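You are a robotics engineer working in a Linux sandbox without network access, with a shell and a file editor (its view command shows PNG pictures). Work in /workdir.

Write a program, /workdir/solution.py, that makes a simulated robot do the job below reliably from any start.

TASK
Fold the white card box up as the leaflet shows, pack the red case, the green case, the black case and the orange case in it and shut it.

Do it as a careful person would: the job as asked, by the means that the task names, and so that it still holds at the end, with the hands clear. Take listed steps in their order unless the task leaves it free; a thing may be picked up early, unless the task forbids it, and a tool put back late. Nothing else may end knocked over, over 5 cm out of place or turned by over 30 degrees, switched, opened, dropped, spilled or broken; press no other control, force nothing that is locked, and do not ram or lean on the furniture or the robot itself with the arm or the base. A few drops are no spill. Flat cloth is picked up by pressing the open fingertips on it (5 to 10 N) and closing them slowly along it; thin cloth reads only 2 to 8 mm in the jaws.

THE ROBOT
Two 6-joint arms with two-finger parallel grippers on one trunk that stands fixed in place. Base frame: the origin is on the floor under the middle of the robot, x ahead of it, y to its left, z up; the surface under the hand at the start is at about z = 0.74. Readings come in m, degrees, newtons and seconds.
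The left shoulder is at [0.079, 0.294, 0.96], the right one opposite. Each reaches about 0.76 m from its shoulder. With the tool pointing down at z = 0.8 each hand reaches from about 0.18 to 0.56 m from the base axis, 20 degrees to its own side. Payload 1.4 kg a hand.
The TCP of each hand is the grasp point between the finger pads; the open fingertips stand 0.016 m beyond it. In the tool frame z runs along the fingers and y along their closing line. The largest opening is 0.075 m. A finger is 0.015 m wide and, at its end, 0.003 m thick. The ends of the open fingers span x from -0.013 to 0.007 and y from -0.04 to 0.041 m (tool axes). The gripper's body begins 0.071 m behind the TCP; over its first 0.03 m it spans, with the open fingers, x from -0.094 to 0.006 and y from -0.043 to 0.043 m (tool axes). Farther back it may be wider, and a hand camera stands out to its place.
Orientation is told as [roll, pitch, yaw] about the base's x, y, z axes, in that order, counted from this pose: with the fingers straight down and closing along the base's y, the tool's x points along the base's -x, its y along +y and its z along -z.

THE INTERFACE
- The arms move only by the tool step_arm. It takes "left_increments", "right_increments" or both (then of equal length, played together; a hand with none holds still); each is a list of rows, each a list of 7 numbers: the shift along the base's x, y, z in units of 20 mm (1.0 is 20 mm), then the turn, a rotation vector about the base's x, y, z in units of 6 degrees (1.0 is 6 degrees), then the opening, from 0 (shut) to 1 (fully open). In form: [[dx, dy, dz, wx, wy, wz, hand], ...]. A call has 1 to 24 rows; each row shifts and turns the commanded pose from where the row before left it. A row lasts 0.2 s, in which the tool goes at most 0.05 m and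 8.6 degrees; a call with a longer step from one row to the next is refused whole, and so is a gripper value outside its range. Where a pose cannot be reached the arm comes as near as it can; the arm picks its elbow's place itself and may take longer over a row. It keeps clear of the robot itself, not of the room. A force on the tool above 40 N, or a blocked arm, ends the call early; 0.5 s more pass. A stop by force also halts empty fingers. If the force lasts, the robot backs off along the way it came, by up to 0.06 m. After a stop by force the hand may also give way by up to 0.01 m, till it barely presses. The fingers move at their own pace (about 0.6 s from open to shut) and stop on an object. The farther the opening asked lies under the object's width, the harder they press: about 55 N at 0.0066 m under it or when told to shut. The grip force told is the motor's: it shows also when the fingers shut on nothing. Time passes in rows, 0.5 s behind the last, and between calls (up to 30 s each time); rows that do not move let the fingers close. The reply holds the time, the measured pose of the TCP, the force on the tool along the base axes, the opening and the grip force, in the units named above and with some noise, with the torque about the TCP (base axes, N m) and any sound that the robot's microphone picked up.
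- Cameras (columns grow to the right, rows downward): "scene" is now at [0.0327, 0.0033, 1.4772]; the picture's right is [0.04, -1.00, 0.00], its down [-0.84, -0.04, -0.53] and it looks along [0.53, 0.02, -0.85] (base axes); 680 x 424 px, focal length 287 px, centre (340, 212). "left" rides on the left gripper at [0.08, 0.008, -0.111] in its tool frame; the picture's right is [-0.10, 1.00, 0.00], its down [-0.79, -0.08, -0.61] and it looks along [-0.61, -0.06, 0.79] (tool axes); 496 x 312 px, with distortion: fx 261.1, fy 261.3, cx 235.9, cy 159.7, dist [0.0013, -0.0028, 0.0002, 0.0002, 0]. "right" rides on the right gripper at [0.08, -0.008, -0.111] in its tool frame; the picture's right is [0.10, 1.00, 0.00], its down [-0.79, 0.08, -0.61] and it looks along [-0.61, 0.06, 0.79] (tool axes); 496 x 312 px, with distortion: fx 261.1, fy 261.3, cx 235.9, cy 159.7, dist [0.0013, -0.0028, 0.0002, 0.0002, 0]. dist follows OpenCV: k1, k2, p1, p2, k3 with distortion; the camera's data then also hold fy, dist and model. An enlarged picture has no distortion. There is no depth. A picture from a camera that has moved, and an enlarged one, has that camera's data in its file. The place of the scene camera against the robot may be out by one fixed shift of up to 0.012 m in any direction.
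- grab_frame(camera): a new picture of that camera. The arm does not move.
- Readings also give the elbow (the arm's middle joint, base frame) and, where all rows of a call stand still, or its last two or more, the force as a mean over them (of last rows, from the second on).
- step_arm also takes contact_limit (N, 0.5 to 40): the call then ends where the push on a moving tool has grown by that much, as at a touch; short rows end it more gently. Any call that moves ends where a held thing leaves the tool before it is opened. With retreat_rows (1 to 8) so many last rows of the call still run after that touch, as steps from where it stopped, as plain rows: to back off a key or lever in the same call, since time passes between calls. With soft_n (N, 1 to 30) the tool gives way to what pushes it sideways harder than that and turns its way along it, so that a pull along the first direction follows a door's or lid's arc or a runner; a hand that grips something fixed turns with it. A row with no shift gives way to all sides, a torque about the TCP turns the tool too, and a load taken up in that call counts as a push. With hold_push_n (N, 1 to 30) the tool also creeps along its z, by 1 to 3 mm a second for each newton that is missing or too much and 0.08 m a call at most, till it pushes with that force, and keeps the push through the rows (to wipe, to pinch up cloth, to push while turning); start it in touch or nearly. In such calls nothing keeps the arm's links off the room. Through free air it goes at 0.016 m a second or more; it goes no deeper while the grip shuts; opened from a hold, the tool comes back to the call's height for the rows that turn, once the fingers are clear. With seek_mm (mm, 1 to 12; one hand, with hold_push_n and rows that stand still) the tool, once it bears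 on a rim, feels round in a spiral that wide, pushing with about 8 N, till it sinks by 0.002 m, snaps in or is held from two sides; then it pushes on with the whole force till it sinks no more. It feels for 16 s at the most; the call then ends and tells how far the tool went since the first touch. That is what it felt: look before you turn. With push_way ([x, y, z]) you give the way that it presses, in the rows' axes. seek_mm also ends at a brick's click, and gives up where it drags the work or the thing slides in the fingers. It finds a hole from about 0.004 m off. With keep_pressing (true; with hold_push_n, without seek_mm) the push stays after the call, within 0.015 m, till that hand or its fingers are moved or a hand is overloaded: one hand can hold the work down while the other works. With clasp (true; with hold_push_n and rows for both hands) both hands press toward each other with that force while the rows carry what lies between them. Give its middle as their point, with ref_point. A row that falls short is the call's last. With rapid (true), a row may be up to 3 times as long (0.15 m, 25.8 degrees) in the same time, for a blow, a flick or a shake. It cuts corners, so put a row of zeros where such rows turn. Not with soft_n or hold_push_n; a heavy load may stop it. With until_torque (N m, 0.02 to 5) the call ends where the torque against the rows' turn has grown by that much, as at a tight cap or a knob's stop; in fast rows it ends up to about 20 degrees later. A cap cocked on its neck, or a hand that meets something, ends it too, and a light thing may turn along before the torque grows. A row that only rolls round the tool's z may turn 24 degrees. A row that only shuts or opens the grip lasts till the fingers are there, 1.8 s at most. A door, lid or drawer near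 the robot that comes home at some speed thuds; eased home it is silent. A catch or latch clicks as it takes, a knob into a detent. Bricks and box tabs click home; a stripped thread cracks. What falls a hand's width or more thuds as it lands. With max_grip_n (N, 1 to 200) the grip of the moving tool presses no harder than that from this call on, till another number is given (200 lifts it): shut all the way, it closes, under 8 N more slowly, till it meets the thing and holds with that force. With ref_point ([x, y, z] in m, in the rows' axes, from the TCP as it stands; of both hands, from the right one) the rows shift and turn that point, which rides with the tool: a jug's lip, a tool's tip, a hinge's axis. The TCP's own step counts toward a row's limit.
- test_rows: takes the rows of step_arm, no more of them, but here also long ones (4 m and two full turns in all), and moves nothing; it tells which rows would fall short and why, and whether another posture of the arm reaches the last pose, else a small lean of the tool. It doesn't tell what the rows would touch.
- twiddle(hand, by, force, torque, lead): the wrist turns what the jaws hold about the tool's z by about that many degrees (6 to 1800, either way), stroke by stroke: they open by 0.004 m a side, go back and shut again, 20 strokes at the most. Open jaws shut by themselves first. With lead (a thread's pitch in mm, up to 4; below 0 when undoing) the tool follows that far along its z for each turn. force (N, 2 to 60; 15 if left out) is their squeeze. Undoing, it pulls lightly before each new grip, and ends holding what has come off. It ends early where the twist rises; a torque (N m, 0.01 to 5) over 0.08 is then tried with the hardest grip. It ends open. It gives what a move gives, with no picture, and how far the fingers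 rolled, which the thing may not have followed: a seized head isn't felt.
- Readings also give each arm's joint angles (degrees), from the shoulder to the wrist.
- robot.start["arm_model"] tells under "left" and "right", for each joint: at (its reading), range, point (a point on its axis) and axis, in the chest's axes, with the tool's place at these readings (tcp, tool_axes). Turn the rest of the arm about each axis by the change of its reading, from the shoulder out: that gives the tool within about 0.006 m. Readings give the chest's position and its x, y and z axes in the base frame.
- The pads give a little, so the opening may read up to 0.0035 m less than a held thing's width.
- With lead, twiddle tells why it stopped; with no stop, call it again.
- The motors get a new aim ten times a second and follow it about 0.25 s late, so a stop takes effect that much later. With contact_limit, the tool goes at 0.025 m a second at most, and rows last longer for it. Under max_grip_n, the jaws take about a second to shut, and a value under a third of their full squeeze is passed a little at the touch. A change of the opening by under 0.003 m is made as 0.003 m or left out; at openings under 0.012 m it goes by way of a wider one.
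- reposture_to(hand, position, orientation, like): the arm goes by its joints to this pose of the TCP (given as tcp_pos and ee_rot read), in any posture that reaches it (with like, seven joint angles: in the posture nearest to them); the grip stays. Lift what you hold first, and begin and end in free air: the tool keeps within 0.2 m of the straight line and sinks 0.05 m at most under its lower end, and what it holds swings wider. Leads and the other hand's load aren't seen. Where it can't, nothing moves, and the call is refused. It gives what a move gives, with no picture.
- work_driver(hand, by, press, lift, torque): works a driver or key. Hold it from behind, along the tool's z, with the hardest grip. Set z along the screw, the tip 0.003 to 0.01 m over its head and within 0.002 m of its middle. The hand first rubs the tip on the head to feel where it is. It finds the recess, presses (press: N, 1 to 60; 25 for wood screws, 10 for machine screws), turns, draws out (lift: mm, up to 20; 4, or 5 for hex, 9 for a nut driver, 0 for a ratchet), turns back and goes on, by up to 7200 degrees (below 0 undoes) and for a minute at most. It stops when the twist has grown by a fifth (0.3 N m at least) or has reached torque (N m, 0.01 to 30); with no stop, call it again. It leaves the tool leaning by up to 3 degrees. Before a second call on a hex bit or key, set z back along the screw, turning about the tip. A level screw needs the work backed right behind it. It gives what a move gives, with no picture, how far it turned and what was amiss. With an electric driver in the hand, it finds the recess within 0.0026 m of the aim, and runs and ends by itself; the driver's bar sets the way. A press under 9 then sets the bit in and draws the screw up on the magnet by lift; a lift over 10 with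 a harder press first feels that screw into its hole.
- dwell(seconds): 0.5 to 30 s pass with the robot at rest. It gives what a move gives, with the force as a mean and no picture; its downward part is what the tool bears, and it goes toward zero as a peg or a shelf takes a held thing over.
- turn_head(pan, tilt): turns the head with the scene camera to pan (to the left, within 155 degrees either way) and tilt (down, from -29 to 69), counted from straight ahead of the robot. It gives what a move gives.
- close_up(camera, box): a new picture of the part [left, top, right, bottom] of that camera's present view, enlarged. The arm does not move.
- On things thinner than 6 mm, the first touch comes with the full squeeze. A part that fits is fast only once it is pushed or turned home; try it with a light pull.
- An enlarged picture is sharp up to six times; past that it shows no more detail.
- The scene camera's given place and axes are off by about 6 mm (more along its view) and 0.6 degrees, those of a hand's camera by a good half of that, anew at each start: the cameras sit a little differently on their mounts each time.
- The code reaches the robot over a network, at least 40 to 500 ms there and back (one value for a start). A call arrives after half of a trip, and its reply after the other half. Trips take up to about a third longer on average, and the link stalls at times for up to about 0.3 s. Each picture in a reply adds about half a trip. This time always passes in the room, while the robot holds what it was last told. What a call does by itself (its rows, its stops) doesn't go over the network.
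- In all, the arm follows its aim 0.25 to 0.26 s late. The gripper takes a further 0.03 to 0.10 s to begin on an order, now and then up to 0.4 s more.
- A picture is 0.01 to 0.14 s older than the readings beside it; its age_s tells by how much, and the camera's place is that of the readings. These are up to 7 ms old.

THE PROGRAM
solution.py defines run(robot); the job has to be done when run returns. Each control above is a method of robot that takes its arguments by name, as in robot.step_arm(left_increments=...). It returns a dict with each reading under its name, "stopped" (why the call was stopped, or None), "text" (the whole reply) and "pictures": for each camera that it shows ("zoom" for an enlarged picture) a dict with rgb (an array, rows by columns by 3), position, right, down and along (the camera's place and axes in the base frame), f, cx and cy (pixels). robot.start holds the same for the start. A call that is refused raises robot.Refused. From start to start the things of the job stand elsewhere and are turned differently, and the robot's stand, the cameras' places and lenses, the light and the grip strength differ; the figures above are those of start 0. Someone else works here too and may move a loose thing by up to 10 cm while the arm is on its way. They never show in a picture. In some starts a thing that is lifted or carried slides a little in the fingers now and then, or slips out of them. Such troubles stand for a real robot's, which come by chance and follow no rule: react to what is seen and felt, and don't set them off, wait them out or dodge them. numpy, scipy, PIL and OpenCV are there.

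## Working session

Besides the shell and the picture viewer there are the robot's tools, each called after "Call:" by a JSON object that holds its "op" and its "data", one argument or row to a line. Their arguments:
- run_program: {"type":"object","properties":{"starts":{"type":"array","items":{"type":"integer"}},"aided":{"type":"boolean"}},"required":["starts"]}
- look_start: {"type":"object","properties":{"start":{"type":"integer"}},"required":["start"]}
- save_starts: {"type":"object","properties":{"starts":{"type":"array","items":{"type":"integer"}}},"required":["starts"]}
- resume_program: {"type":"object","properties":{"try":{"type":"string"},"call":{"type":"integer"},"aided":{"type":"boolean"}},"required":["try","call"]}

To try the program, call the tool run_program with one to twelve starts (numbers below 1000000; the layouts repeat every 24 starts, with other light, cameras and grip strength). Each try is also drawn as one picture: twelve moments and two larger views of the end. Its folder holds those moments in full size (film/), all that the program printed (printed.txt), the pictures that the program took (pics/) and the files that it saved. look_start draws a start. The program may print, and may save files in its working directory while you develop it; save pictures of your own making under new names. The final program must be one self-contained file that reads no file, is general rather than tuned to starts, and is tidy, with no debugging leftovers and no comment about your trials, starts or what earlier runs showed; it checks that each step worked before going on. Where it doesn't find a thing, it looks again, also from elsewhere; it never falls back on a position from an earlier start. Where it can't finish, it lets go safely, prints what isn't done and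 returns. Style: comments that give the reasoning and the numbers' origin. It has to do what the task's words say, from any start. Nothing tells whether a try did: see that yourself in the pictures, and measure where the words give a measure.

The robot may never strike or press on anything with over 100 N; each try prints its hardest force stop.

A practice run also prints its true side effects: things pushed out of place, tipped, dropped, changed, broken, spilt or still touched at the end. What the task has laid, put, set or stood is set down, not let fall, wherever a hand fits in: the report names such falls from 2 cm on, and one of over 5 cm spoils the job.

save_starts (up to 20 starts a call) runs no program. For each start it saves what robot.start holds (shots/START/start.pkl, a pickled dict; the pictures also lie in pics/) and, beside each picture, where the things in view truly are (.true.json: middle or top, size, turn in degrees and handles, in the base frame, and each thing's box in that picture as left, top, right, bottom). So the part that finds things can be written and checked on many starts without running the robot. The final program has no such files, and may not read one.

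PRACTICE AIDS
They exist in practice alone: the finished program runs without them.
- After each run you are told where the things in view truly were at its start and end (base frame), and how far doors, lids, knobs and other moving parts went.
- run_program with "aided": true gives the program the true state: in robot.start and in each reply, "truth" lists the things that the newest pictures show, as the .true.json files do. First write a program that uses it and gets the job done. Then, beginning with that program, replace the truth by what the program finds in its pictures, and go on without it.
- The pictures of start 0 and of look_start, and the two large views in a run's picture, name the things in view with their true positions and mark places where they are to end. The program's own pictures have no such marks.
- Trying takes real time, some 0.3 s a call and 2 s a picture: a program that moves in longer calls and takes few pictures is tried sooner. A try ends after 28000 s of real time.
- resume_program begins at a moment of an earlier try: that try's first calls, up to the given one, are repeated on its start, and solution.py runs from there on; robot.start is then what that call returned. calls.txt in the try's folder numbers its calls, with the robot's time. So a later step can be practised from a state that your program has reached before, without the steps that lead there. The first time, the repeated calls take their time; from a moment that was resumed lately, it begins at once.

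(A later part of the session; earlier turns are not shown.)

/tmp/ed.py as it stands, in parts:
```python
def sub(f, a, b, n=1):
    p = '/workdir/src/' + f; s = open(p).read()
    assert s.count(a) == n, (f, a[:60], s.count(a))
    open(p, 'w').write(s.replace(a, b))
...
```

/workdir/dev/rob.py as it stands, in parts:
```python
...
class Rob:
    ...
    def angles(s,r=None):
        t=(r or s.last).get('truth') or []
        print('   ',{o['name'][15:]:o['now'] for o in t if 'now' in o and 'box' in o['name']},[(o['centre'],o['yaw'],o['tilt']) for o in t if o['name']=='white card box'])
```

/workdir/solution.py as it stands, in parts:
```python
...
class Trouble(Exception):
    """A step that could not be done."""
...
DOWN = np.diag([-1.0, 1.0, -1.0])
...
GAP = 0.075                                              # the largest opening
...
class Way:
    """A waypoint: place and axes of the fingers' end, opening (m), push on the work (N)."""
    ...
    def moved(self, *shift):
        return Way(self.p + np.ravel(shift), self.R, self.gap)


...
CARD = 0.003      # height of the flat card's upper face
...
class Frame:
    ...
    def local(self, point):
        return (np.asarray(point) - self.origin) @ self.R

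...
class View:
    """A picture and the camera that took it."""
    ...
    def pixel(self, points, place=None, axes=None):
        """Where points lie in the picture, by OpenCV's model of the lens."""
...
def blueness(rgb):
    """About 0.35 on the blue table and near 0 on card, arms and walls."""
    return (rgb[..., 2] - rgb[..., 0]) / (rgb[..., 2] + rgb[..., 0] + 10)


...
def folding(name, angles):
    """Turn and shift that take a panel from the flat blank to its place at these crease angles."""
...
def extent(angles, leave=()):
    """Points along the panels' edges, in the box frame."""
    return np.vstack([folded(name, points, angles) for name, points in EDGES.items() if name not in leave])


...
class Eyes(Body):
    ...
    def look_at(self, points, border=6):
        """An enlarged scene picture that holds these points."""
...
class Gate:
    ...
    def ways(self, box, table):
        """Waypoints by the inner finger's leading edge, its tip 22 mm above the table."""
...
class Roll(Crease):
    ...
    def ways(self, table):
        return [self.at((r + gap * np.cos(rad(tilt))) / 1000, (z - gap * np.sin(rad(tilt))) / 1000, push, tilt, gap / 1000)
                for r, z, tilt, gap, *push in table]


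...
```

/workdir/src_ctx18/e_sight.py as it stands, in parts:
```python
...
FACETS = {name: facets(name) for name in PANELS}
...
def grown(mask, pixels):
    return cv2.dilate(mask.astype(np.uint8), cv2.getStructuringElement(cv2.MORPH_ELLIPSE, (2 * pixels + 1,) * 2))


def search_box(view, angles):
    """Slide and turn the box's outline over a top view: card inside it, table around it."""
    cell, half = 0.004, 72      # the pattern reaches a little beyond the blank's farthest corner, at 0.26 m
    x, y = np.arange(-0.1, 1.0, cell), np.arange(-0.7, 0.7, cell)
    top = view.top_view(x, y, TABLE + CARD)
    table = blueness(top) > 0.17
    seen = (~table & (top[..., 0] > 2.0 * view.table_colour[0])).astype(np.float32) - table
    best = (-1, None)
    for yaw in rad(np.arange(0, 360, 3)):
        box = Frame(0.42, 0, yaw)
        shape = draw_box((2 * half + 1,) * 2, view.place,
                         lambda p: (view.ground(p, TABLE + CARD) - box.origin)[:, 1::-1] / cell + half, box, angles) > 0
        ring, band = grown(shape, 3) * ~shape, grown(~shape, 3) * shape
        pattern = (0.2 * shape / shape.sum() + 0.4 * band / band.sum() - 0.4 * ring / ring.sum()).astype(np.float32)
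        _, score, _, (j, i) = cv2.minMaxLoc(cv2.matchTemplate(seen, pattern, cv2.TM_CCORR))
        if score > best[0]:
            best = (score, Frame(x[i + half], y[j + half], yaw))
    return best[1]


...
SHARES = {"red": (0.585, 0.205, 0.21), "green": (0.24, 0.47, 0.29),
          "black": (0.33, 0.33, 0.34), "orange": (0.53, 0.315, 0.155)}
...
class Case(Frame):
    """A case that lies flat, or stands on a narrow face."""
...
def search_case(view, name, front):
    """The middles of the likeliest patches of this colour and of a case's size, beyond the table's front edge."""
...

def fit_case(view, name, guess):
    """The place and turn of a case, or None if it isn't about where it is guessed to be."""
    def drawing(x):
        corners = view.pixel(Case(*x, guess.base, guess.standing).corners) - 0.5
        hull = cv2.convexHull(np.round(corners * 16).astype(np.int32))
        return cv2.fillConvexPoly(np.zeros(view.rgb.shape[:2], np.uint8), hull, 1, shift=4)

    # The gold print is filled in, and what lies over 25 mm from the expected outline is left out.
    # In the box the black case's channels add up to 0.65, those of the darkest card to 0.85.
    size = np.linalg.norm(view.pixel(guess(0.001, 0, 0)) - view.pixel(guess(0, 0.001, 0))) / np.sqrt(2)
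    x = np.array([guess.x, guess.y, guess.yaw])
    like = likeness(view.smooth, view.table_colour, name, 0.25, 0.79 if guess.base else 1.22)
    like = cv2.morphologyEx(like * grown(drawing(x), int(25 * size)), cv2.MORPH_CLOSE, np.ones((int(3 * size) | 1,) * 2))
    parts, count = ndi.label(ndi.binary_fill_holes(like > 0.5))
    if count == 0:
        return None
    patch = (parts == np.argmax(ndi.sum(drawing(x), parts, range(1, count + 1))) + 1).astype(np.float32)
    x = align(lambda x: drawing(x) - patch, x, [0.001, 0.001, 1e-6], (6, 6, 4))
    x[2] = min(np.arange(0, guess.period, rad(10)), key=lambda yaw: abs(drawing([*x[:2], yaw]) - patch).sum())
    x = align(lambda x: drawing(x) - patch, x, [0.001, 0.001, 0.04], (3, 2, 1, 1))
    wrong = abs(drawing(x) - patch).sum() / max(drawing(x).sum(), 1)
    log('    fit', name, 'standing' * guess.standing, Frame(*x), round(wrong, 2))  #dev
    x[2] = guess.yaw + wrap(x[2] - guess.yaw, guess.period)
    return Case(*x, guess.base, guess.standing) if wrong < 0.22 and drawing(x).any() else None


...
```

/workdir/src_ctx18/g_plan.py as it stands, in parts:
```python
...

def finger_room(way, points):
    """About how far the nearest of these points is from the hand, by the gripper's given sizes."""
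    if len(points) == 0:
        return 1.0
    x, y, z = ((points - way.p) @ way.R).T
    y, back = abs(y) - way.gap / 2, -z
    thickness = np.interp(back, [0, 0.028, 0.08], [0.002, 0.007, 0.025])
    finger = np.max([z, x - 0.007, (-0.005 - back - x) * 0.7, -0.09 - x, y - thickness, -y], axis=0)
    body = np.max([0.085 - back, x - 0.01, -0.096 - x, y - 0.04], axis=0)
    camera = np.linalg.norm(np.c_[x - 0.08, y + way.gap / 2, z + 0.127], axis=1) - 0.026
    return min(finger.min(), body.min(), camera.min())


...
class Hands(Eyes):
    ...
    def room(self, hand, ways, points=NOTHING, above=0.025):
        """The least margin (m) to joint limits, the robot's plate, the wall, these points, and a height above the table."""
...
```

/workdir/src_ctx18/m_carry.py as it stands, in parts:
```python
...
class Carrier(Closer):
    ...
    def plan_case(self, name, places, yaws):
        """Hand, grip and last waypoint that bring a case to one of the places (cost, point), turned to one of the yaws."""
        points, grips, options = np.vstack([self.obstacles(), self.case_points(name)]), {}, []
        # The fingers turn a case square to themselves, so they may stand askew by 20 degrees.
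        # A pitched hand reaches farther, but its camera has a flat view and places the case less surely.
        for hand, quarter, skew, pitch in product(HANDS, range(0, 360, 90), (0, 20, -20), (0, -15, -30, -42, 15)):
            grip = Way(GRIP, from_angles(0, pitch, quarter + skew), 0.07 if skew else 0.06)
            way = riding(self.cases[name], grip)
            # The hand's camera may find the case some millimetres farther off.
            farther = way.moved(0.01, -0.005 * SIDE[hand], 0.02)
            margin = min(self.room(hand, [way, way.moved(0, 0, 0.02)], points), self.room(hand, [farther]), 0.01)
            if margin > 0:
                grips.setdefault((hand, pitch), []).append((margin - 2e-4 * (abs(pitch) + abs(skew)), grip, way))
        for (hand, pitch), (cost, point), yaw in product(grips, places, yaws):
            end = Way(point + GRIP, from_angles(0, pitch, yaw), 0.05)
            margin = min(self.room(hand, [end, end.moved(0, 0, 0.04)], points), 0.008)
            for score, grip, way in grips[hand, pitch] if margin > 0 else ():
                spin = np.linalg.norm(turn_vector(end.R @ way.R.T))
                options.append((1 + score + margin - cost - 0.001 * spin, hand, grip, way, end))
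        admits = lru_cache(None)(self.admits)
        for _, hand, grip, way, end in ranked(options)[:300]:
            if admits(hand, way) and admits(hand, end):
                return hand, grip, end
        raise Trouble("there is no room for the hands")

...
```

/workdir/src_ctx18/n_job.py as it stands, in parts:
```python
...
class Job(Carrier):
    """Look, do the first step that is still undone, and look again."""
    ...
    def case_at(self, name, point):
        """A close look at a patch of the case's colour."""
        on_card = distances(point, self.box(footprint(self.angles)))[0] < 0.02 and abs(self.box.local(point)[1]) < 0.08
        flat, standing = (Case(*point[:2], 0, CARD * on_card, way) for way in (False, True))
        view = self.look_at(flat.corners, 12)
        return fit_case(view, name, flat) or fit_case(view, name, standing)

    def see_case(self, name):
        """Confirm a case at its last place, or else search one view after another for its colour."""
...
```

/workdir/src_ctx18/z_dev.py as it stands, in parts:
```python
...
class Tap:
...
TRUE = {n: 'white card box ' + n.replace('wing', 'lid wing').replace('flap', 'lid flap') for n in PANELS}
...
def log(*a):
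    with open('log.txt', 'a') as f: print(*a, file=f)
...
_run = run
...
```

```bash
cd /workdir && cat src/c_see.py | sed -n 1,110p; cat dev/lib.py; cat dev/fake.py; cat dev/ed.py; cat lg.sh ll.sh sm.sh; ls runs | tail -80 | tr '\n' ' '
```

```text
# ---------------------------------------------------------------- the box
# Box frame: origin on the table under the middle of the floor, x toward the lid, y to the left,
# z up. The outline is the left half of the flat blank in mm, measured on an enlarged picture.

HALF = np.array([
    (-151.5, 0), (-151.5, 30.2), (-154.6, 32), (-154.6, 63), (-151.5, 65.5), (-151.5, 80.8), (-111.5, 84),
    (-104.7, 84), (-104.7, 87), (-58.5, 87), (-58.5, 90), (-113, 90), (-113, 117.8), (-93.3, 127.5),
    (-58.5, 127.5), (-58.5, 129.5), (58.5, 129.5), (58.5, 127.5), (89, 127.5), (108.8, 117.6), (108.8, 90),
    (58.5, 90), (58.5, 86.5), (104.7, 86.5), (104.7, 82.5), (111.5, 82.5), (112.3, 88.7), (116.5, 95.2),
    (125, 103), (135.5, 109.8), (149, 116.6), (197, 116.6), (210.3, 82.5), (216.5, 82.5), (216.5, 77.3),
    (251.3, 65), (251.3, 0)]) / 1000
OUTLINE = np.vstack([HALF, (HALF * [1, -1])[-2:0:-1]])
CARD = 0.003      # height of the flat card's upper face


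def rim_points(polygon, step=0.004, shortest=0.008, trim=0.003):
    """Points along a polygon's sides, and the outward normals there."""
    x, y = polygon.T
    sense = np.sign(np.sum(x * np.roll(y, -1) - y * np.roll(x, -1)))
    points, normals = [], []
    for a, b in zip(polygon, np.roll(polygon, -1, 0)):
        length = np.linalg.norm(b - a)
        if length >= shortest:
            t = (b - a) / length
            for s in np.linspace(trim, length - trim, int((length - 2 * trim) / step) + 1):
                points.append(a + t * s)
                normals.append(sense * np.array([t[1], -t[0]]))
    return np.array(points), np.array(normals)


def blank_rim():
    """The blank's rim against the table, without the narrow slits beside the ears."""
    p, n = rim_points(OUTLINE)
    keep = ~((abs(abs(p[:, 1]) - 0.088) < 0.004) & (abs(n[:, 1]) > 0.9) & (p[:, 0] < 0.11))
    return np.c_[p, np.full(len(p), CARD)][keep], np.c_[n, np.zeros(len(n))][keep]


class Frame:
    """A place and turn on the table, or base above it."""

    def __init__(self, x, y, yaw, base=0.0):
        self.x, self.y, self.yaw, self.base = x, y, wrap(yaw), base
        self.origin, self.R = np.array([x, y, TABLE + base]), rot_z(yaw)

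    def __call__(self, *point):
        """Points of this frame, in the base frame."""
        return self.origin + np.asarray(point[0] if len(point) == 1 else point, float) @ self.R.T

    def local(self, point):
        return (np.asarray(point) - self.origin) @ self.R

    def toward(self, other, shift, spin):
        """So many shares of the way and of the turn to another frame."""
        x, y, _ = self.origin + shift * (other.origin - self.origin)
        return Frame(x, y, self.yaw + spin * wrap(other.yaw - self.yaw))

    def distance(self, other):
        """Shift and turn in one measure: how far points 0.12 m from the origin go at most."""
        return np.hypot(other.x - self.x, other.y - self.y) + 0.12 * abs(wrap(other.yaw - self.yaw))

    def __repr__(self):  #dev
        return f"({self.x:.4f}, {self.y:.4f}, {deg(self.yaw):.1f})"  #dev


# ---------------------------------------------------------------- pictures

class View:
    """A picture and the camera that took it."""

    def __init__(self, picture):
        self.rgb = picture["rgb"]
        self.smooth = cv2.GaussianBlur(self.rgb.astype(np.float32), (0, 0), 0.7)
        self.place = np.array(picture["position"], float)
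        u, _, v = np.linalg.svd(np.array([picture["right"], picture["down"], picture["along"]]).T)
        self.axes = u @ v
        self.f = np.array([picture["f"], picture.get("fy", picture["f"])])
        self.centre = np.array([picture["cx"], picture["cy"]])
        self.dist = picture.get("dist")

    def pixel(self, points, place=None, axes=None):
        """Where points lie in the picture, by OpenCV's model of the lens."""
        d = (np.asarray(points) - (self.place if place is None else place)) @ (self.axes if axes is None else axes)
        depth = np.maximum(d[..., 2], 1e-3)
        x, y = d[..., 0] / depth, d[..., 1] / depth
        if self.dist is not None:
            k1, k2, p1, p2, k3 = self.dist
            r = np.minimum(x * x + y * y, 2.0)
            g = 1 + r * (k1 + r * (k2 + r * k3))
            x, y = x * g + 2 * p1 * x * y + p2 * (r + 2 * x * x), y * g + p1 * (r + 2 * y * y) + 2 * p2 * x * y
        return np.stack([x, y], -1) * self.f + self.centre

    def ground(self, points, z):
        """Where the rays through these points meet a level plane."""
        rays = np.asarray(points) - self.place
        return self.place + rays * ((z - self.place[2]) / rays[..., 2:])

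    def inside(self, uv, border=4):
        return ((uv > border) & (uv < np.array(self.rgb.shape[1::-1]) - border)).all(-1)

    def colour(self, uv):
        uv = (uv - 0.5).astype(np.float32)
        return cv2.remap(self.smooth, uv[..., 0], uv[..., 1], cv2.INTER_LINEAR)

    def top_view(self, x, y, z):
        """The picture laid on a level grid; what lies outside it is black."""
        X, Y = np.meshgrid(x, y, indexing="ij")
        return self.colour(self.pixel(np.stack([X, Y, np.full_like(X, z)], -1)))

import re
from collections import Counter, namedtuple
from contextlib import suppress
from copy import copy
from itertools import product

import cv2
import numpy as np
from scipy import ndimage as ndi
from scipy.optimize import least_squares
from scipy.spatial import KDTree
from scipy.spatial.transform import Rotation

rad, deg = np.radians, np.degrees
HANDS = ("left", "right")
SIDE = {"left": 1, "right": -1}
TABLE = 0.74


class Trouble(Exception):
    """A step that could not be done."""


class Moved(Trouble):
    """A thing is no longer where it was seen."""


# ---------------------------------------------------------------- geometry

def rot_x(a):
    c, s = np.cos(a), np.sin(a)
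    return np.array([[1, 0, 0], [0, c, -s], [0, s, c]])


def rot_y(a):
    c, s = np.cos(a), np.sin(a)
    return np.array([[c, 0, s], [0, 1, 0], [-s, 0, c]])


def rot_z(a):
    c, s = np.cos(a), np.sin(a)
    return np.array([[c, -s, 0], [s, c, 0], [0, 0, 1]])


def turn(vector):
    return cv2.Rodrigues(np.asarray(vector, float))[0]


def turn_vector(R):
    return Rotation.from_matrix(R).as_rotvec()


def unit(v):
    return np.asarray(v, float) / np.linalg.norm(v)


def wrap(a, period=2 * np.pi):
    return (a + period / 2) % period - period / 2


DOWN = np.diag([-1.0, 1.0, -1.0])


def from_angles(roll, pitch, yaw):
    """Tool axes for an orientation as the readings give it."""
    return rot_z(rad(yaw)) @ rot_y(rad(pitch)) @ rot_x(rad(roll)) @ DOWN


# ---------------------------------------------------------------- the arms
# Link lengths and joint ranges are those of robot.start["arm_model"], without its idle third
# joint. Poses in this program are those of the middle of the fingers' end, not of the TCP.

LOW = rad([-148, -88, 2, -88, 2, -118])
HIGH = rad([173, 118, 175, 88, 178, 118])
LEVEL = np.array([[0.0, 0, 1], [0, 1, 0], [-1, 0, 0]])   # tool axes of the straight wrist
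TIP = np.array([0.001, 0, 0.016])                        # the fingers' end, from the TCP
WRIST = np.array([0.045, 0, 0.1823])                     # the fingers' end, from the wrist
GAP = 0.075


def chain(hand, q):
    """Points and axes of the six joints, then place and axes of the fingers' end."""
    s = SIDE[hand]
    R1 = rot_z(-s * q[0])
    R2 = R1 @ rot_y(q[1])
    R3 = R2 @ rot_y(q[2] - np.pi / 2)
    R4 = R3 @ rot_y(q[3])
    R5 = R4 @ rot_z(s * (q[4] - np.pi / 2))
    R = R5 @ rot_x(-s * q[5]) @ LEVEL
    points = np.cumsum([[0.06, 0.3 * s, 0.96], R1 @ [0.02, 0, 0], R2 @ [0, 0, 0.264],
                        R3 @ [0.245, 0, 0.06], R4 @ [0.074, 0, 0], [0, 0, 0]], axis=0)
    axes = np.array([[0, 0, -s], R1[:, 1], R1[:, 1], R1[:, 1], s * R4[:, 2], -s * R5[:, 0]])
    return points, axes, points[5] + R @ WRIST, R


def forward(hand, q):
    return chain(hand, q)[2:]


def inverse(hand, p, R):
    """Joint angles with the elbow up, or None where the arm is too short."""
    s = SIDE[hand]
    w = p - R @ WRIST - [0.06, 0.3 * s, 0.96]
    swing = np.arctan2(w[1], w[0])
    M = rot_z(-swing) @ R @ LEVEL.T
    pitch = np.arctan2(-M[2, 0], M[0, 0])
    out, up = np.hypot(w[0], w[1]) - 0.02 - 0.074 * np.cos(pitch), w[2] + 0.074 * np.sin(pitch)
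    upper, fore = 0.264, np.hypot(0.245, 0.06)
    c = (out ** 2 + up ** 2 - upper ** 2 - fore ** 2) / (2 * upper * fore)
    if abs(c) > 1:
        return None
    bend = np.arccos(c)
    shoulder = np.arctan2(out, up) - np.arctan2(fore * np.sin(bend), upper + fore * c)
    elbow = bend + np.arctan2(0.06, 0.245)
    return np.array([-s * swing, shoulder, elbow, pitch - shoulder - elbow + np.pi / 2,
                     np.pi / 2 + s * np.arcsin(np.clip(M[1, 0], -1, 1)),
                     -s * np.arctan2(-M[1, 2], M[1, 1])])


def sag(hand, q):
    """The two wrist hinges give 0.8 degrees per N m under the gripper's weight."""
    points, axes, _, R = chain(hand, q)
    out = np.zeros(6)
    for j in (3, 4):
        lever = 1.05 * (points[5] - points[j]) + 0.7 * 0.07 * R[:, 2]
        out[j] = rad(0.8) * axes[j] @ np.cross(lever, [0, 0, -9.81])
    return out


# ---------------------------------------------------------------- motion

STIFFNESS = np.array([80.0, 80, 80, 10, 10, 10])        # N m per radian, from pressing on a table
GIVE = rad([0, 0, 0, 0.8, 0.8, 0.8])                    # per N m: what the wrist gives unread
SOFTEST = 180                                           # N per m, across the tool
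FRICTION = rad([0.25, 0.62, 0.40, 0.25, 0.35, 0.35])    # how far a moving joint trails its command


class Way:
    """A waypoint: place and axes of the fingers' end, opening (m), push on the work (N)."""

    def __init__(self, p=None, R=None, gap=None, push=(0, 0, 0)):
        self.p = None if p is None else np.array(p, float)
        self.R, self.gap, self.push = R, gap, np.array(push, float)

    def after(self, last):
        return Way(last.p if self.p is None else self.p, last.R if self.R is None else self.R,
                   last.gap if self.gap is None else self.gap, self.push)

    def toward(self, other, t):
        return Way(self.p + t * (other.p - self.p), turn(t * turn_vector(other.R @ self.R.T)) @ self.R,
                   self.gap + t * (other.gap - self.gap), self.push + t * (other.push - self.push))

    def moved(self, *shift):
        return Way(self.p + np.ravel(shift), self.R, self.gap)


def dense(ways, step):
    """The same path with its waypoints about step (m) apart."""
    far = np.r_[0, np.cumsum([np.linalg.norm(b.p - a.p) for a, b in zip(ways, ways[1:])])]
    at = np.interp(np.linspace(0, far[-1], int(far[-1] / step) + 2), far, np.arange(len(ways)))
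    return [ways[i].toward(ways[i + 1], t - i) for t, i in zip(at, np.minimum(at.astype(int), len(ways) - 2))]


def bending(hand, q, push):
    """How far the command must lie beyond the joints for this push."""
    points, axes, p, _ = chain(hand, q)
    return np.cross(axes, p - points) @ push * (1 / STIFFNESS + GIVE)


class Arm:
    """One arm: where it truly is, and the commands that bring it to a true pose."""

    def __init__(self, hand, reply):
        self.hand = hand
        self.offset = np.zeros(6)      # true joint angles less their readings
        self.shift = np.zeros(3)       # true place of the arm's foot less the nominal one
        self.droop = np.zeros(6)       # readings less commands, apart from friction
        self.read(reply)
        self.restart()

    def read(self, reply):
        R = from_angles(*reply[self.hand + "_ee_rot"])
        self.told = (np.array(reply[self.hand + "_tcp_pos"]) + R @ TIP, R)
        self.q = inverse(self.hand, *self.told)
        if self.q is None:
            self.q = rad(np.delete(reply[self.hand + "_joint angles"], 2))
        self.gap = reply[self.hand + "_opening"]
        self.force = np.array(reply[self.hand + "_wrist_force"])  #dev

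    def restart(self):
        """At the start and after a stop the robot's command is the pose that it reads."""
        self.command, self.q_command = self.told, self.q.copy()
        self.q_aim, self.way = self.q.copy(), np.zeros(6)
        self.goal = Way(*self.pose(), min(self.gap, GAP))

    def true(self, q):
        p, R = forward(self.hand, q + self.offset)
        return p + self.shift, R

    def joints(self, p, R):
        q = inverse(self.hand, p - self.shift, R)
        return None if q is None else q - self.offset

    def spare(self, p, R):
        """Degrees left to the nearest joint limit; a nearly straight elbow counts as one."""
        q = self.joints(p, R)
        return -90.0 if q is None else deg(min((q - LOW).min(), (HIGH - q).min(), q[2] - rad(22)))

    def pose(self):
        torque = STIFFNESS * (self.q - self.q_command - self.droop + self.way * FRICTION)
        return self.true(self.q + sag(self.hand, self.q) + GIVE * torque)

    def reading_for(self, p, R):
        if self.spare(p, R) < -3:
            raise Trouble(f"the {self.hand} hand can't reach {np.round(p, 3)}")
        q = self.joints(p, R)
        return q - sag(self.hand, q + self.offset)

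    def row(self, goal):
        """The row that leads on to goal, with friction and the wanted push allowed for."""
        q = self.reading_for(goal.p, goal.R)
        self.way = np.clip(self.way + (q - self.q_aim) / rad(0.15), -1, 1)
        self.q_aim, self.goal = q, goal
        return self.row_to(q + self.way * FRICTION - self.droop + bending(self.hand, q, goal.push))

    def row_to(self, q):
        self.q_command = np.clip(q, LOW + 0.005, HIGH - 0.005)
        (p0, R0), (p, R) = self.command, forward(self.hand, self.q_command)
        self.command = (p, R)
        shift, spin = (p - R @ TIP) - (p0 - R0 @ TIP), turn_vector(R @ R0.T)
        return [*(shift / 0.02).tolist(), *(deg(spin) / 6).tolist(), float(np.clip(self.goal.gap / GAP, 0, 1))]

    def trial_rows(self, ways, shift):
        """The rows for these waypoints, with nothing changed in the arm's state."""
        twin = copy(self)
        return [twin.row(Way(w.p + shift, w.R, w.gap, w.push)) for w in ways]

    def miss(self):
        return self.pose()[0] - self.goal.p


class Body:
    """Both arms, moved together along waypoints."""

    def __init__(self, robot):
        self.robot = robot
        self.arm = {h: Arm(h, robot.start) for h in HANDS}

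    def send(self, rows, **options):
        """One row a step for each hand; gives the number of steps done before the fingers lost touch."""
        pieces, steps = {h: [] for h in rows}, []
        for i, step in enumerate(np.array(list(rows.values())).swapaxes(0, 1)):
            count = int(max(np.linalg.norm(step[:, :3], axis=1).max() / 2.4, np.linalg.norm(step[:, 3:6], axis=1).max() / 1.4)) + 1
            for h, row in zip(rows, step):
                pieces[h] += [[*(row[:6] / count).tolist(), float(row[6])]] * count
            steps += [i] * count
        size = int(np.ceil(len(steps) / np.ceil(len(steps) / 24)))
< truncated lines 368-2144 >
...tep in SHARES:
            self.tries[step] += 1
            return self.pack(step)
        if step == "lid" and self.angles["back wall"] + self.angles["lid"] > 158:
            self.tries[step] += 1
            self.last = step
            return self.press_lid()
        step, plan, carry = self.plan_step(step)
        low = [w.p + s * w.R[:, 1] * w.gap / 2 for w in plan.work for s in (-1, 0, 1)]
        low = np.array([p for p in low if p[2] < TABLE + 0.022]).reshape(-1, 3)
        swept = np.vstack([place(footprint(self.angles)) for place in (carry[2] if carry else [self.box])])
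        for name, case in self.cases.items():
            in_the_way = distances(case.origin, low)[0] < 0.048 or distances(case.origin, swept)[0] < (0.04 if carry else 0.018)
            if in_the_way and not (self.packed(name) and self.angles["front wall"] == 90):
                later = np.vstack([place(footprint({}) * 1.2) for place in self.stations()[bool(self.tries["wall top"]):]])
                return self.set_aside(name, np.vstack([low, swept]), later)
        if carry:
            log('  carry', carry[0], carry[2][-1], len(carry[2]))  #dev
            return self.carry(*carry)
        self.tries[step] += 1
        self.last = step
        self.loose |= set(WALL if step in WALL else ("back wall", "lid") if step == "lid" else [step])
        self.methods(step)[1](plan)

    def recover(self):
        """Stop pushing, set down what is held, open the fingers a little and draw back."""
        for hand, arm in self.arm.items():
            if arm.goal.p[2] < TABLE + 0.15:
                holding = bool(arm.goal.gap == 0 and arm.gap > 0.025)
                here = Way(*arm.pose(), arm.goal.gap)
                opened = Way(gap=min(max(arm.gap + 0.014 * (arm.gap > 0.001), arm.goal.gap), GAP))
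                moves = [(here, {})] + [(Way([*here.p[:2], TABLE + 0.008]), {"contact_limit": 6})] * holding + [(opened, {"rest": 2})]
                for way, options in moves + [(None, {})]:
                    with suppress(Trouble):
                        self.move({hand: way or arm.goal.moved(-0.02 * arm.goal.R[:, 2] + [0, 0, 0.01])}, step=0.006, **options)

    def work(self):
        """Step by step, till all is done. A clean run takes about 25 actions."""
        troubles = 0
        for _ in range(90):
            try:
                self.survey()
                steps = self.undone()
                report(self, steps)  #dev
                if not steps:
                    return
                if self.tries[steps[0]] >= 6:
                    break
                self.advance(steps[0])
            except Trouble as trouble:
                troubles += 1
                if troubles > 15:
                    raise
                print("Trying again:", trouble)
                self.recover()
        raise Trouble("more tries bring no progress")


def run(robot):
    job = Job(robot)
    try:
        job.calibrate()
        job.work()
        print("The box is folded, packed and shut.")
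    except Trouble as trouble:
        print(f"Giving up: {trouble}. Not done: {', '.join(job.undone())}.")
        job.recover()
        with suppress(Trouble):
            job.park()

import pickle, glob, sys, time
from PIL import Image
np.set_printoptions(precision=2, suppress=True, linewidth=200)
PEEK = ()
class Tap:
    def __init__(s, robot, n=0):
        s._r = robot; s.n = n; s.start = robot.start; s.Refused = robot.Refused; s.truth = robot.start.get('truth'); s.t = 0
    def __getattr__(s, name):
        f = getattr(s._r, name)
        def g(**k):
            s.n += 1
            r = f(**k)
            if r.get('pictures'): s.truth = r.get('truth')
            s.t = r.get('time', s.t)
            for line in r.get('text', '').split('\n'):
                if 'heard' in line or 'click' in line: log('   <<', s.n, name, line[:100])
            return r
        return g
def checkpoint(j, name):
    d = {k: v for k, v in j.__dict__.items() if k not in ('robot', 'crease', 'reply')}
    pickle.dump((j.robot.n, plainify(d)), open(f'ck_{name}.pkl', 'wb'))
def plainify(o):
    if type(o).__name__ in ('Arm', 'Way', 'Frame', 'View', 'Surroundings'): return {'__c': type(o).__name__, 'd': plainify({k: v for k, v in o.__dict__.items() if k != 'smooth'})}
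    if type(o) is dict: return {k: plainify(v) for k, v in o.items()}
    if isinstance(o, (list, tuple)): return type(o)(plainify(v) for v in o)
    return o
def revive(o):
    if type(o) is dict and '__c' in o:
        c = globals()[o['__c']]; x = c.__new__(c); x.__dict__.update(revive(o['d']))
        if o['__c'] == 'View': x.smooth = cv2.GaussianBlur(x.rgb.astype(np.float32), (0, 0), 0.7)
        if o['__c'] == 'Frame': x.__dict__.setdefault('base', 0.)
        return x
    if type(o) is dict: return {k: revive(v) for k, v in o.items()}
    if isinstance(o, (list, tuple)): return type(o)(revive(v) for v in o)
    return o
def restore(robot, run, name):
    n, d = pickle.load(open(glob.glob(f'/workdir/runs/{run}*/ck_{name}.pkl')[0], 'rb'))
    j = Job.__new__(Job); j.robot = Tap(robot, n); j.__dict__.update(revive(d)); return j
TRUE = {n: 'white card box ' + n.replace('wing', 'lid wing').replace('flap', 'lid flap') for n in PANELS}
def true_box(t):
    b = [o for o in t if o['name'] == 'white card box'][0]
    yaw = rad(b['yaw'] + 90); P = []; Q = []
    for n in ('left side', 'right side', 'front wall', 'back wall'):
        for o in t:
            if o['name'] == TRUE[n]: P.append(PANELS[n][1][:2]); Q.append(o['pivot'][:2])
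    P = np.array(P + [[0, 0]]); Q = np.array(Q + [b['centre'][:2]])
    f = least_squares(lambda x: np.r_[(P @ rot_z(x[2])[:2, :2].T + x[:2] - Q).ravel(), (x[2] - yaw) * .06], [*b['centre'][:2], yaw]).x
    return Frame(*f), b['tilt']
def short(n): return ''.join(w[0] for w in n.split()) if ' ' in n else n
def true_angles(j): return {n: o['now'] for n in PANELS for o in j.robot.truth or [] if o['name'] == TRUE[n] and 'now' in o}
def log(*a):
    with open('log.txt', 'a') as f: print(*a, file=f)
def trace(j, c, level=1):
    if level == 2: c = j.crease
    a = j.arm[c.hand]
    log('    ' * level, short(c.name), c.hand[0], (np.array(c.finger(a)) * 1000).round(), 'miss', (a.miss() @ c.site.R * 1000).round(), 'sh', round(c.shift * 1000, 1), round(c.table * 1000, 1), 'push', (a.goal.push @ c.site.R)[::2].round(1), 'gap', round(a.gap * 1000, 1))
def peek(j, name):
    if PEEK is not True and not any(p in name for p in PEEK): return
    j.k = getattr(j, 'k', 0) + 1
    v = j.look_at(j.box(PANELS[name][1] + np.array([[.07, .07, 0], [-.07, -.07, .05]])), 0); Image.fromarray(v.rgb).save(f'p{j.k:02d}.png')
    log('        peek', j.k, ' '.join(f"{short(n)}={a:.0f}" for n, a in true_angles(j).items() if abs(a) > .5))
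Body.peek = peek; Body.trace = trace
def keep(j, v, box, angles, *misfit):
    j.s = getattr(j, 's', 0) + 1
    Image.fromarray(v.rgb).save(f's{j.s:02d}.png')
    pickle.dump(plainify(dict(view=v, box=box, angles=angles, truth=j.robot.truth, prior=(j.box, j.guesses(), sorted(j.loose)))), open(f's{j.s:02d}.pkl', 'wb'))
    t = true_angles(j); e = ''
    if any(o['name'] == 'white card box' for o in j.robot.truth or []):
        b = true_box(j.robot.truth)[0]; e = np.array([(box.x - b.x) * 1000, (box.y - b.y) * 1000, deg(wrap(box.yaw - b.yaw))]).round(1)
    log(f' s{j.s}', box, e, np.round(misfit, 2), ' '.join(f"{short(n)}={angles[n]:.0f}" + (f"/{t[n]:.0f}" if n in t and abs(t[n] - angles[n]) > 2.5 else '') for n in PANELS if angles[n] and n in j.loose or abs(t.get(n, 0) - angles[n]) > 4))
class Stop(Exception): pass
STOP = None
def report(j, steps):
    j.p = getattr(j, 'p', 0) + 1
    checkpoint(j, j.p)
    log(f'P{j.p} call {j.robot.n} t {j.robot.t:.0f} cpu {time.process_time():.0f}:', steps[:1], j.tries[steps[0]] if steps else '')
    if STOP and STOP(j, steps): raise Stop()
_print = print
def print(*a, **k):
    _print(*a, **k)
    if 'file' not in k: log('!!', *a)
_run = run
def wall(j, tag=''):
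    j.look_at(j.box(PANELS['wall top'][1] + np.array([[.05, .05, 0], [-.05, -.05, .05]])), 0)
    t = true_angles(j); a = [t.get(n, np.nan) for n in WALL]
    log('        wall', tag, a, 'edge', round(1000 * folded('inner wall', np.array([[-.1515, 0, 0]]), dict(zip(WALL, a)))[0, 2], 1))
PEEK = ('front wall', 'back wall')
"""Plans whole jobs against a contact-free kinematic stand-in."""
import sys, os, pickle, json, glob, time, numpy as np
os.makedirs('/tmp/fk',exist_ok=True); os.chdir('/tmp/fk'); sys.path.insert(0,'/workdir')
import solution as S
from solution import *
class Fake:
    Refused = RuntimeError
    def __init__(s, start):
        s.start = pickle.load(open(f'/workdir/shots/{start}/start.pkl','rb')); s.t=0
        s.st = {h: [np.array(s.start[h+'_tcp_pos']), S.from_angles(*s.start[h+'_ee_rot']), 1.0] for h in S.HANDS}; s.thing=0.003
    def reply(s):
        r = dict(stopped=None, text='', time=s.t, pictures={}, truth=[])
        for h,(p,R,g) in s.st.items():
            r[h+'_tcp_pos']=list(p); r[h+'_ee_rot']=list(Rotation.from_matrix(R@S.DOWN).as_euler('xyz',degrees=True)); r[h+'_opening']=max(g*.075,s.thing)
            r[h+'_wrist_force']=[0,0,0]; r[h+'_joint angles']=[0]*7; r[h+'_grip_force']=0
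        return r
    def step_arm(s, **k):
        for h in S.HANDS:
            rows = k.get(h+'_increments', [])
            assert len(rows)<=24
            for row in rows:
                assert np.linalg.norm(row[:3])*.02<=.05 and np.linalg.norm(row[3:6])*6<=8.6, ('row too long',h,row)
                s.st[h]=[s.st[h][0]+np.array(row[:3])*.02, S.turn(np.radians(row[3:6])*6)@s.st[h][1], row[6]]
        s.t+=.2*max(len(k.get(h+'_increments',[])) for h in S.HANDS)+.7
        return s.reply()
    def test_rows(s, **k):
        assert len({len(v) for v in k.values()})==1 and all(len(v)<=24 for v in k.values())
        return dict(text='every row is in reach')
    def turn_head(s, **k): return s.reply()
out=[]
S.log=(lambda *a:"short" in str(a) and out.append(str(a))) if os.environ.get("V") else lambda *a:None
S.Body.peek=S.Body.trace=lambda *a:None
S.Arm.pose=lambda a:(a.goal.p,a.goal.R) if hasattr(a,'goal') else a.true(a.q)
S.fit_case=lambda v,n,g:g
class J(Job):
    def look(s,*a): return None
    def look_at(s,*a): return None
    def check_box(s): pass
    def calibrate(s): pass
    def follow(s,h,ways,**k): s.move({h:ways}); return True
    def survey(s):
        s.park(); n=s.last; s.last=None
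        if n=='wall top': s.angles.update(dict(zip(WALL,(25,40,13))))
        elif n=='front wall': s.angles.update(LOCKED)
        elif n=='lid': s.angles.update({'back wall':88,'lid':93})
        elif n: s.angles[n]=75. if 'side' in n else 46. if n=='flap' else 93.
        if n: out.append(short(n)+s.who)
    def take_hold(s,plan): s.who=':'+plan.tool.hand[0]; super().take_hold(plan)
    def carry(s,h,g,path): super().carry(h,g,path); out.append(f"C{h[0]}{'F'*int(g.push.any())}({s.box.x:.2f},{s.box.y:.2f},{deg(s.box.yaw):.0f})")
    def move_case(s,n,h,g,e):
        s.robot.thing=.038; c=s.cases[n]
        try: super().move_case(n,h,g,e)
        finally: s.robot.thing=.003; s.cases[n]=c
        s.cases[n]=Frame(*e.p[:2],np.arctan2(e.R[1,1],e.R[0,1]),round(e.p[2]-TABLE-.007,4)); out.append(f"{n}:{h[0]}"+('' if s.packed(n) else f"({e.p[0]:.2f},{e.p[1]:.2f})"))
S.report=lambda j,steps:None
S.print=lambda *a:out.append('!'+' '.join(map(str,a))[14:])
for st in map(int,sys.argv[1:]):
    j=J(Fake(st)); t=json.load(open(glob.glob(f'/workdir/shots/{st}/**/*scene*.true.json',recursive=True)[0])); t=t if isinstance(t,list) else t['things']
    j.box=true_box(t)[0]
    f=glob.glob(f'/workdir/runs/*_start{st}/full.pkl'); D=revive(pickle.load(open(f[-1],'rb'))); t=D['truth']; v=D['view']
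    v.place,v.axes=j.box(D['box'].local(v.place)),j.box.R@D['box'].R.T@v.axes
    j.cases={o['name'][:-5]:Frame(*o['centre'][:2],rad(o['yaw'])) for o in t if o['name'].endswith(' case')}
    j.around=Surroundings(v,j.box,j.angles,j.cases.values())
    t0=time.time(); out.clear()
    try: j.work()
    except Trouble as e: out.append('GIVEUP')
    o=[x for i,x in enumerate(out) if i==0 or x!=out[i-1]]
    sys.stdout.write(f"{st} front {j.around.front:.2f} cpu {time.time()-t0:.0f} t {j.robot.t:.0f} "+' '.join(o)+'\n'); sys.stdout.flush()
def sub(f, a, b, n=1):
    p = '/workdir/src/' + f; s = open(p).read()
    assert s.count(a) == n, (f, a[:60], s.count(a))
    open(p, 'w').write(s.replace(a, b))
def between(f, a, b, new):
    p = '/workdir/src/' + f; s = open(p).read()
    i = s.index(a); k = s.index(b, i) if b else len(s)
    open(p, 'w').write(s[:i] + new + s[k:])
#!/bin/bash
# lg.sh RUN [from] [to]: the log without the chatter
sed -n "/^P${2:-1} /,/^P${3:-999} /p" /workdir/runs/$1*/log.txt | grep -vE '^    (red|green|black|orange) |^     fit|^         [a-z]+ [lr] ' | cut -c1-${W:-170}
#!/bin/bash
# ll.sh [from] [to]: the last run's log
./lg.sh ${R:-$(ls runs | tail -1)} "${1:-[0-9]*}" $2 | sed -e 's/ sh .* push/ push/' -e '/peek/s/ [lr]be=[0-9]*//g'
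#!/bin/bash
# sm.sh RUN: one line of steps for each start of a batch
for d in /workdir/runs/$1_*; do echo -n "$(basename $d): "; python3 - $d <<'PY'
import sys,re
o=[];last=''
for l in open(sys.argv[1]+'/log.txt'):
    m=re.match(r"P(\d+) call (\d+) t (\d+).*\[(.*)\]",l)
    if m:
        n=m[4].strip("'"); n=''.join(w[0] for w in n.split()) if ' ' in n else n
        o.append(f"{m[1]}:{n or 'DONE t'+m[3]}")
    elif l.startswith('  carry'): o[-1]+='(C)'
    elif l.startswith('  aside'): o[-1]+='(A)'
    elif l.startswith('!!') and 'is folded' not in l: o.append('['+l[3:].strip().replace('Trying again: ','')[:130]+']')
    elif '<<' in l: o.append('<'+l.split('heard')[-1].strip(': \n')[:20]+'>')
    elif l.startswith('STOP'): o.append('L' if 'left the' in l else 'S')
    elif 'peek' in l: last=l.split(None,2)[-1].strip()
print(' '.join(o),'|',last if 'DONE' in ''.join(o) else '')
PY
done
126_start76 126_start81 126_start82 127_start76 128_start76 129_start62 130_start62 131_start62 131_start72 131_start73 131_start75 131_start76 131_start77 131_start78 131_start79 132_start16 132_start17 132_start18 132_start19 132_start20 132_start21 132_start22 132_start23 133_start18 133_start22 134_start18 134_start66 135_start1000 135_start1001 135_start1002 135_start1003 135_start1004 135_start1005 135_start1006 135_start1007 135_start1008 135_start1009 135_start1010 135_start1011 136_start1007 137_start1007 138_start1007 139_start1007 140_start1007 141_start1007 142_start1007 143_start1007 144_start1007 145_start1007 146_start1007 147_start1007 148_start1007 148_start15 148_start2 148_start49 148_start57 149_start1012 149_start1013 149_start1014 149_start1015 149_start1016 149_start1017 149_start1018 149_start1019 149_start1020 149_start1021 149_start1022 149_start1023 150_start1024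 150_start1025 150_start1026 150_start1027 150_start1028 150_start1029 150_start1030 150_start1031 150_start1032 150_start1033 150_start1034 150_start1035 
```

```bash
cd /workdir && python3 - <<'EOF'
import sys; sys.path.insert(0,'dev')
from ed import *
sub('g_plan.py','''def finger_room(way, points):
    """About how far the nearest of these points is from the hand, by the gripper's given sizes."""''','''def finger_room(way, points, stroke=0.0):
    """About how far the nearest of these points is from the hand, by the gripper's given sizes.

    With a stroke, the space that each finger sweeps in shutting by so much counts too.
    """''')
sub('g_plan.py','y - thickness, -y], axis=0)','y - thickness, -y - stroke], axis=0)')
sub('m_carry.py','''            margin = min(self.room(hand, [way, way.moved(0, 0, 0.02)], points), self.room(hand, [farther]), 0.01)
''','''            margin = min(self.room(hand, [way, way.moved(0, 0, 0.02)], points), self.room(hand, [farther]),
                         finger_room(way, points, GAP), 0.01)   # no wall may be pinched along with the case
''')
sub('e_sight.py','''def search_box(view, angles):''','''def screened(view, box, angles, point):
    """The pixels in which a panel stands before things at this point: its plane lies between them and the eye."""
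    canvas = np.zeros(view.rgb.shape[:2], np.uint8)
    for name, (corners, *_) in FACETS.items():
        R, t = folding(name, angles)
        if np.prod((box.local([view.place, point]) - t) @ R[:, 2] - CARD / 2) < 0:
            uv = np.round((view.pixel(box(corners @ R.T + t)) - 0.5) * 16).astype(np.int32)
            cv2.fillConvexPoly(canvas, cv2.convexHull(uv), 1, shift=4)
    return grown(canvas, 4)


def search_box(view, angles):''')
sub('e_sight.py','''def fit_case(view, name, guess):
    """The place and turn of a case, or None if it isn't about where it is guessed to be."""
    def drawing(x):
        corners = view.pixel(Case(*x, guess.base, guess.standing).corners) - 0.5
        hull = cv2.convexHull(np.round(corners * 16).astype(np.int32))
        return cv2.fillConvexPoly(np.zeros(view.rgb.shape[:2], np.uint8), hull, 1, shift=4)
''','''def fit_case(view, name, guess, hidden=0):
    """The place and turn of a case, or None if it isn't about where it is guessed to be. Hidden pixels don't count."""
    def drawing(x):
        corners = view.pixel(Case(*x, guess.base, guess.standing).corners) - 0.5
        hull = cv2.convexHull(np.round(corners * 16).astype(np.int32))
        return cv2.fillConvexPoly(np.zeros(view.rgb.shape[:2], np.uint8), hull, 1, shift=4) * (1 - hidden)
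''')
sub('e_sight.py','''    parts, count = ndi.label(ndi.binary_fill_holes(like > 0.5))
''','''    parts, count = ndi.label(ndi.binary_fill_holes(like > 0.5) * (1 - hidden))
''')
sub('n_job.py','''        view = self.look_at(flat.corners, 12)
        return fit_case(view, name, flat) or fit_case(view, name, standing)
''','''        view = self.look_at(flat.corners, 12)
        hidden = screened(view, self.box, self.angles, flat.corners.mean(0))
        return fit_case(view, name, flat, hidden) or fit_case(view, name, standing, hidden)
''')
EOF
cat > src/x4.py <<'EOF'
PEEK = ('back wall',)
RNG = None; DROPS = Counter(); MOST = 1
_move_case = Job.move_case; _move = Job.move
def move_case(j, name, hand, grip, end):
    j.dropping = name if j.angles['front wall'] == 90 and DROPS[name] < MOST else None
    t = [o for o in j.robot.truth or [] if o['name'] == name + ' case']
    log('  MOVE', name, hand, 'from', (j.box.local(j.cases[name].origin) * 1000).round(), 'standing' * j.cases[name].standing, 'to', (j.box.local(end.p) * 1000).round(), 'gripR', Rotation.from_matrix(grip.R @ DOWN).as_euler('xyz', degrees=True).round())
    try: return _move_case(j, name, hand, grip, end)
    finally: j.dropping = None
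def move(j, paths, step=0.015, **k):
    if getattr(j, 'dropping', None) and k.get('carrying') and step == 0.018:
        (h, ways), = paths.items()
        near = [i for i, w in enumerate(ways) if np.linalg.norm(j.box.local(w.p)[:2]) < 0.19] or [len(ways) // 2]
        i = int(RNG.choice(near)); DROPS[j.dropping] += 1
        _move(j, {h: ways[:i + 1]}, step=step, **k)
        log('  DROP', j.dropping, (j.box.local(ways[i].p) * 1000).round())
        _move(j, {h: Way(gap=0.055)}, rest=3)
        raise Trouble('practice drop')
    return _move(j, paths, step=step, **k)
Job.move_case = move_case; Job.move = move
_survey = Job.survey
def survey(j):
    try: _survey(j)
    finally:
        if j.angles['front wall'] == 90 and DROPS:
            j.look_at(j.box(extent(j.angles)), 25)
            for n in SHARES:
                t = [o for o in j.robot.truth or [] if o['name'] == n + ' case']; c = j.cases.get(n)
                if t and (c is None or np.linalg.norm(c.corners.mean(0) - t[0]['centre']) > 0.005 or t[0].get('tilt', 0) > 3):
                    log('   TRUE', n, (j.box.local(t[0]['centre']) * 1000).round(), 'tilt', t[0].get('tilt'), 'seen', c and (j.box.local(c.corners.mean(0)) * 1000).round())
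Job.survey = survey
def run(robot):
    global RNG
    RNG = np.random.default_rng(int(abs(robot.start['left_tcp_pos'][0] * 1e4 + robot.start['pictures']['scene']['rgb'].sum()) % 100000))
    _run(Tap(robot))
EOF
cat > dev/t_hid.py <<'EOF'
import sys, os, json, glob, numpy as np
os.makedirs('/tmp/fk',exist_ok=True); os.chdir('/tmp/fk'); sys.path.insert(0,'/workdir')
import solution as S
from solution import *
S.log=lambda *a: sys.stdout.write(' '.join(map(str,a))+'\n') if os.environ.get('V') else None
def load(f):
    d=json.load(open(f[:-4]+'.json')); d['rgb']=np.array(Image.open(f).convert('RGB')); v=View(d)
    t=v.smooth[(blueness(v.smooth)>0.2)&(v.smooth[...,2]>v.smooth[...,1])]; v.table_colour=np.median(t,axis=0); return v
if __name__=='__main__':
    for d in sorted(glob.glob('/workdir/runs/149_*')+glob.glob('/workdir/runs/150_*')):
        f=sorted(glob.glob(d+'/pics/*_scene.png'),key=lambda f:int(os.path.basename(f).split('_')[0]))[-2]
        v=load(f); o=[]
        for n in SHARES:
            p=search_case(v,n,0.25); o.append(f"{n} {[tuple(np.round(q[:2],3).tolist()) for q in p if abs(q[0]-.39)<.1 and abs(q[1]-.02)<.1]}/{len(p)}")
        sys.stdout.write(d[-4:]+' '+' '.join(o)+'\n')
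EOF
./mk.sh x4; cat runs/150_start1033/pics/832_zoom.json; echo; python3 dev/t_hid.py
```

```text
{"position": [0.0294, 0.0, 1.474], "right": [0.0004, -1.0, 0.0], "down": [-0.8668, -0.0003, -0.4987], "along": [0.4987, 0.0002, -0.8668], "f": 1595.3, "cx": 328.1, "cy": 194.1, "age_s": 0.048}
1012 red [(0.391, 0.048)]/1 green [(0.445, 0.046)]/1 black [(0.441, -0.01)]/5 orange [(0.385, -0.002)]/1
1013 red [(0.351, 0.042)]/1 green [(0.409, 0.038)]/1 black [(0.405, -0.02)]/5 orange [(0.347, -0.01)]/1
1014 red [(0.339, 0.056)]/1 green [(0.393, 0.052)]/1 black [(0.343, 0.0)]/5 orange [(0.399, 0.004)]/1
1015 red [(0.407, 0.042)]/1 green [(0.347, 0.042)]/1 black [(0.405, -0.016), (0.317, 0.05)]/5 orange [(0.345, -0.008)]/1
1016 red [(0.387, 0.024)]/1 green [(0.329, 0.028)]/1 black [(0.381, -0.03), (0.293, -0.042)]/5 orange [(0.327, -0.018)]/1
1017 red [(0.395, 0.05)]/1 green [(0.453, 0.052)]/5 black [(0.397, -0.004)]/5 orange [(0.453, 0.002)]/1
1018 red [(0.441, 0.006)]/1 green [(0.383, 0.048)]/5 black [(0.389, 0.004)]/5 orange [(0.447, 0.048)]/1
1019 red [(0.355, 0.06)]/1 green [(0.413, 0.054)]/1 black [(0.405, -0.002), (0.315, -0.006)]/5 orange [(0.351, 0.008)]/1
1020 red [(0.343, 0.05)]/1 green [(0.401, 0.05)]/1 black [(0.317, -0.018)]/5 orange [(0.401, -0.002)]/1
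1021 red [(0.397, 0.046)]/1 green [(0.339, 0.046)]/1 black [(0.311, -0.016), (0.353, -0.018)]/5 orange [(0.397, -0.004)]/1
1022 red [(0.333, 0.066)]/1 green [(0.395, 0.068)]/1 black [(0.393, 0.01)]/5 orange [(0.333, 0.018)]/1
1023 red [(0.397, 0.05)]/1 green [(0.453, 0.0)]/1 black [(0.455, 0.05)]/5 orange [(0.395, -0.002)]/1
1024 red [(0.351, 0.052)]/1 green [(0.409, 0.048)]/1 black [(0.347, -0.002)]/5 orange [(0.409, 0.002)]/1
1025 red [(0.355, 0.052)]/1 green [(0.413, 0.05)]/1 black [(0.405, -0.006)]/5 orange [(0.349, 0.0)]/1
1026 red [(0.343, 0.052)]/1 green [(0.401, 0.05)]/1 black [(0.341, 0.002)]/5 orange [(0.399, 0.006)]/1
1027 red [(0.395, 0.048)]/1 green [(0.333, 0.048)]/1 black [(0.315, -0.018), (0.347, -0.012)]/5 orange [(0.395, -0.004)]/1
1028 red [(0.381, 0.04)]/1 green [(0.445, 0.042)]/5 black [(0.437, -0.012)]/5 orange [(0.383, -0.012)]/1
1029 red [(0.355, 0.066)]/1 green [(0.413, 0.052)]/1 black []/5 orange [(0.403, 0.002)]/1
1030 red [(0.399, 0.086)]/1 green [(0.345, 0.08)]/1 black [(0.343, 0.024)]/5 orange [(0.399, 0.026)]/1
1031 red [(0.355, 0.058)]/1 green [(0.413, 0.054)]/1 black [(0.355, 0.0)]/5 orange [(0.411, 0.004)]/1
1032 red [(0.409, 0.056)]/1 green [(0.347, 0.056)]/1 black [(0.409, 0.004), (0.317, 0.064)]/5 orange [(0.351, 0.006)]/1
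1033 red [(0.371, -0.07)]/1 green [(0.371, -0.01)]/5 black [(0.419, -0.068)]/5 orange []/0
1034 red [(0.449, 0.054)]/1 green [(0.447, 0.006)]/1 black [(0.365, -0.002), (0.397, -0.004)]/5 orange [(0.387, 0.05)]/1
1035 red [(0.411, 0.034)]/1 green [(0.347, 0.04)]/1 black [(0.403, -0.016)]/5 orange [(0.349, -0.012)]/1
```

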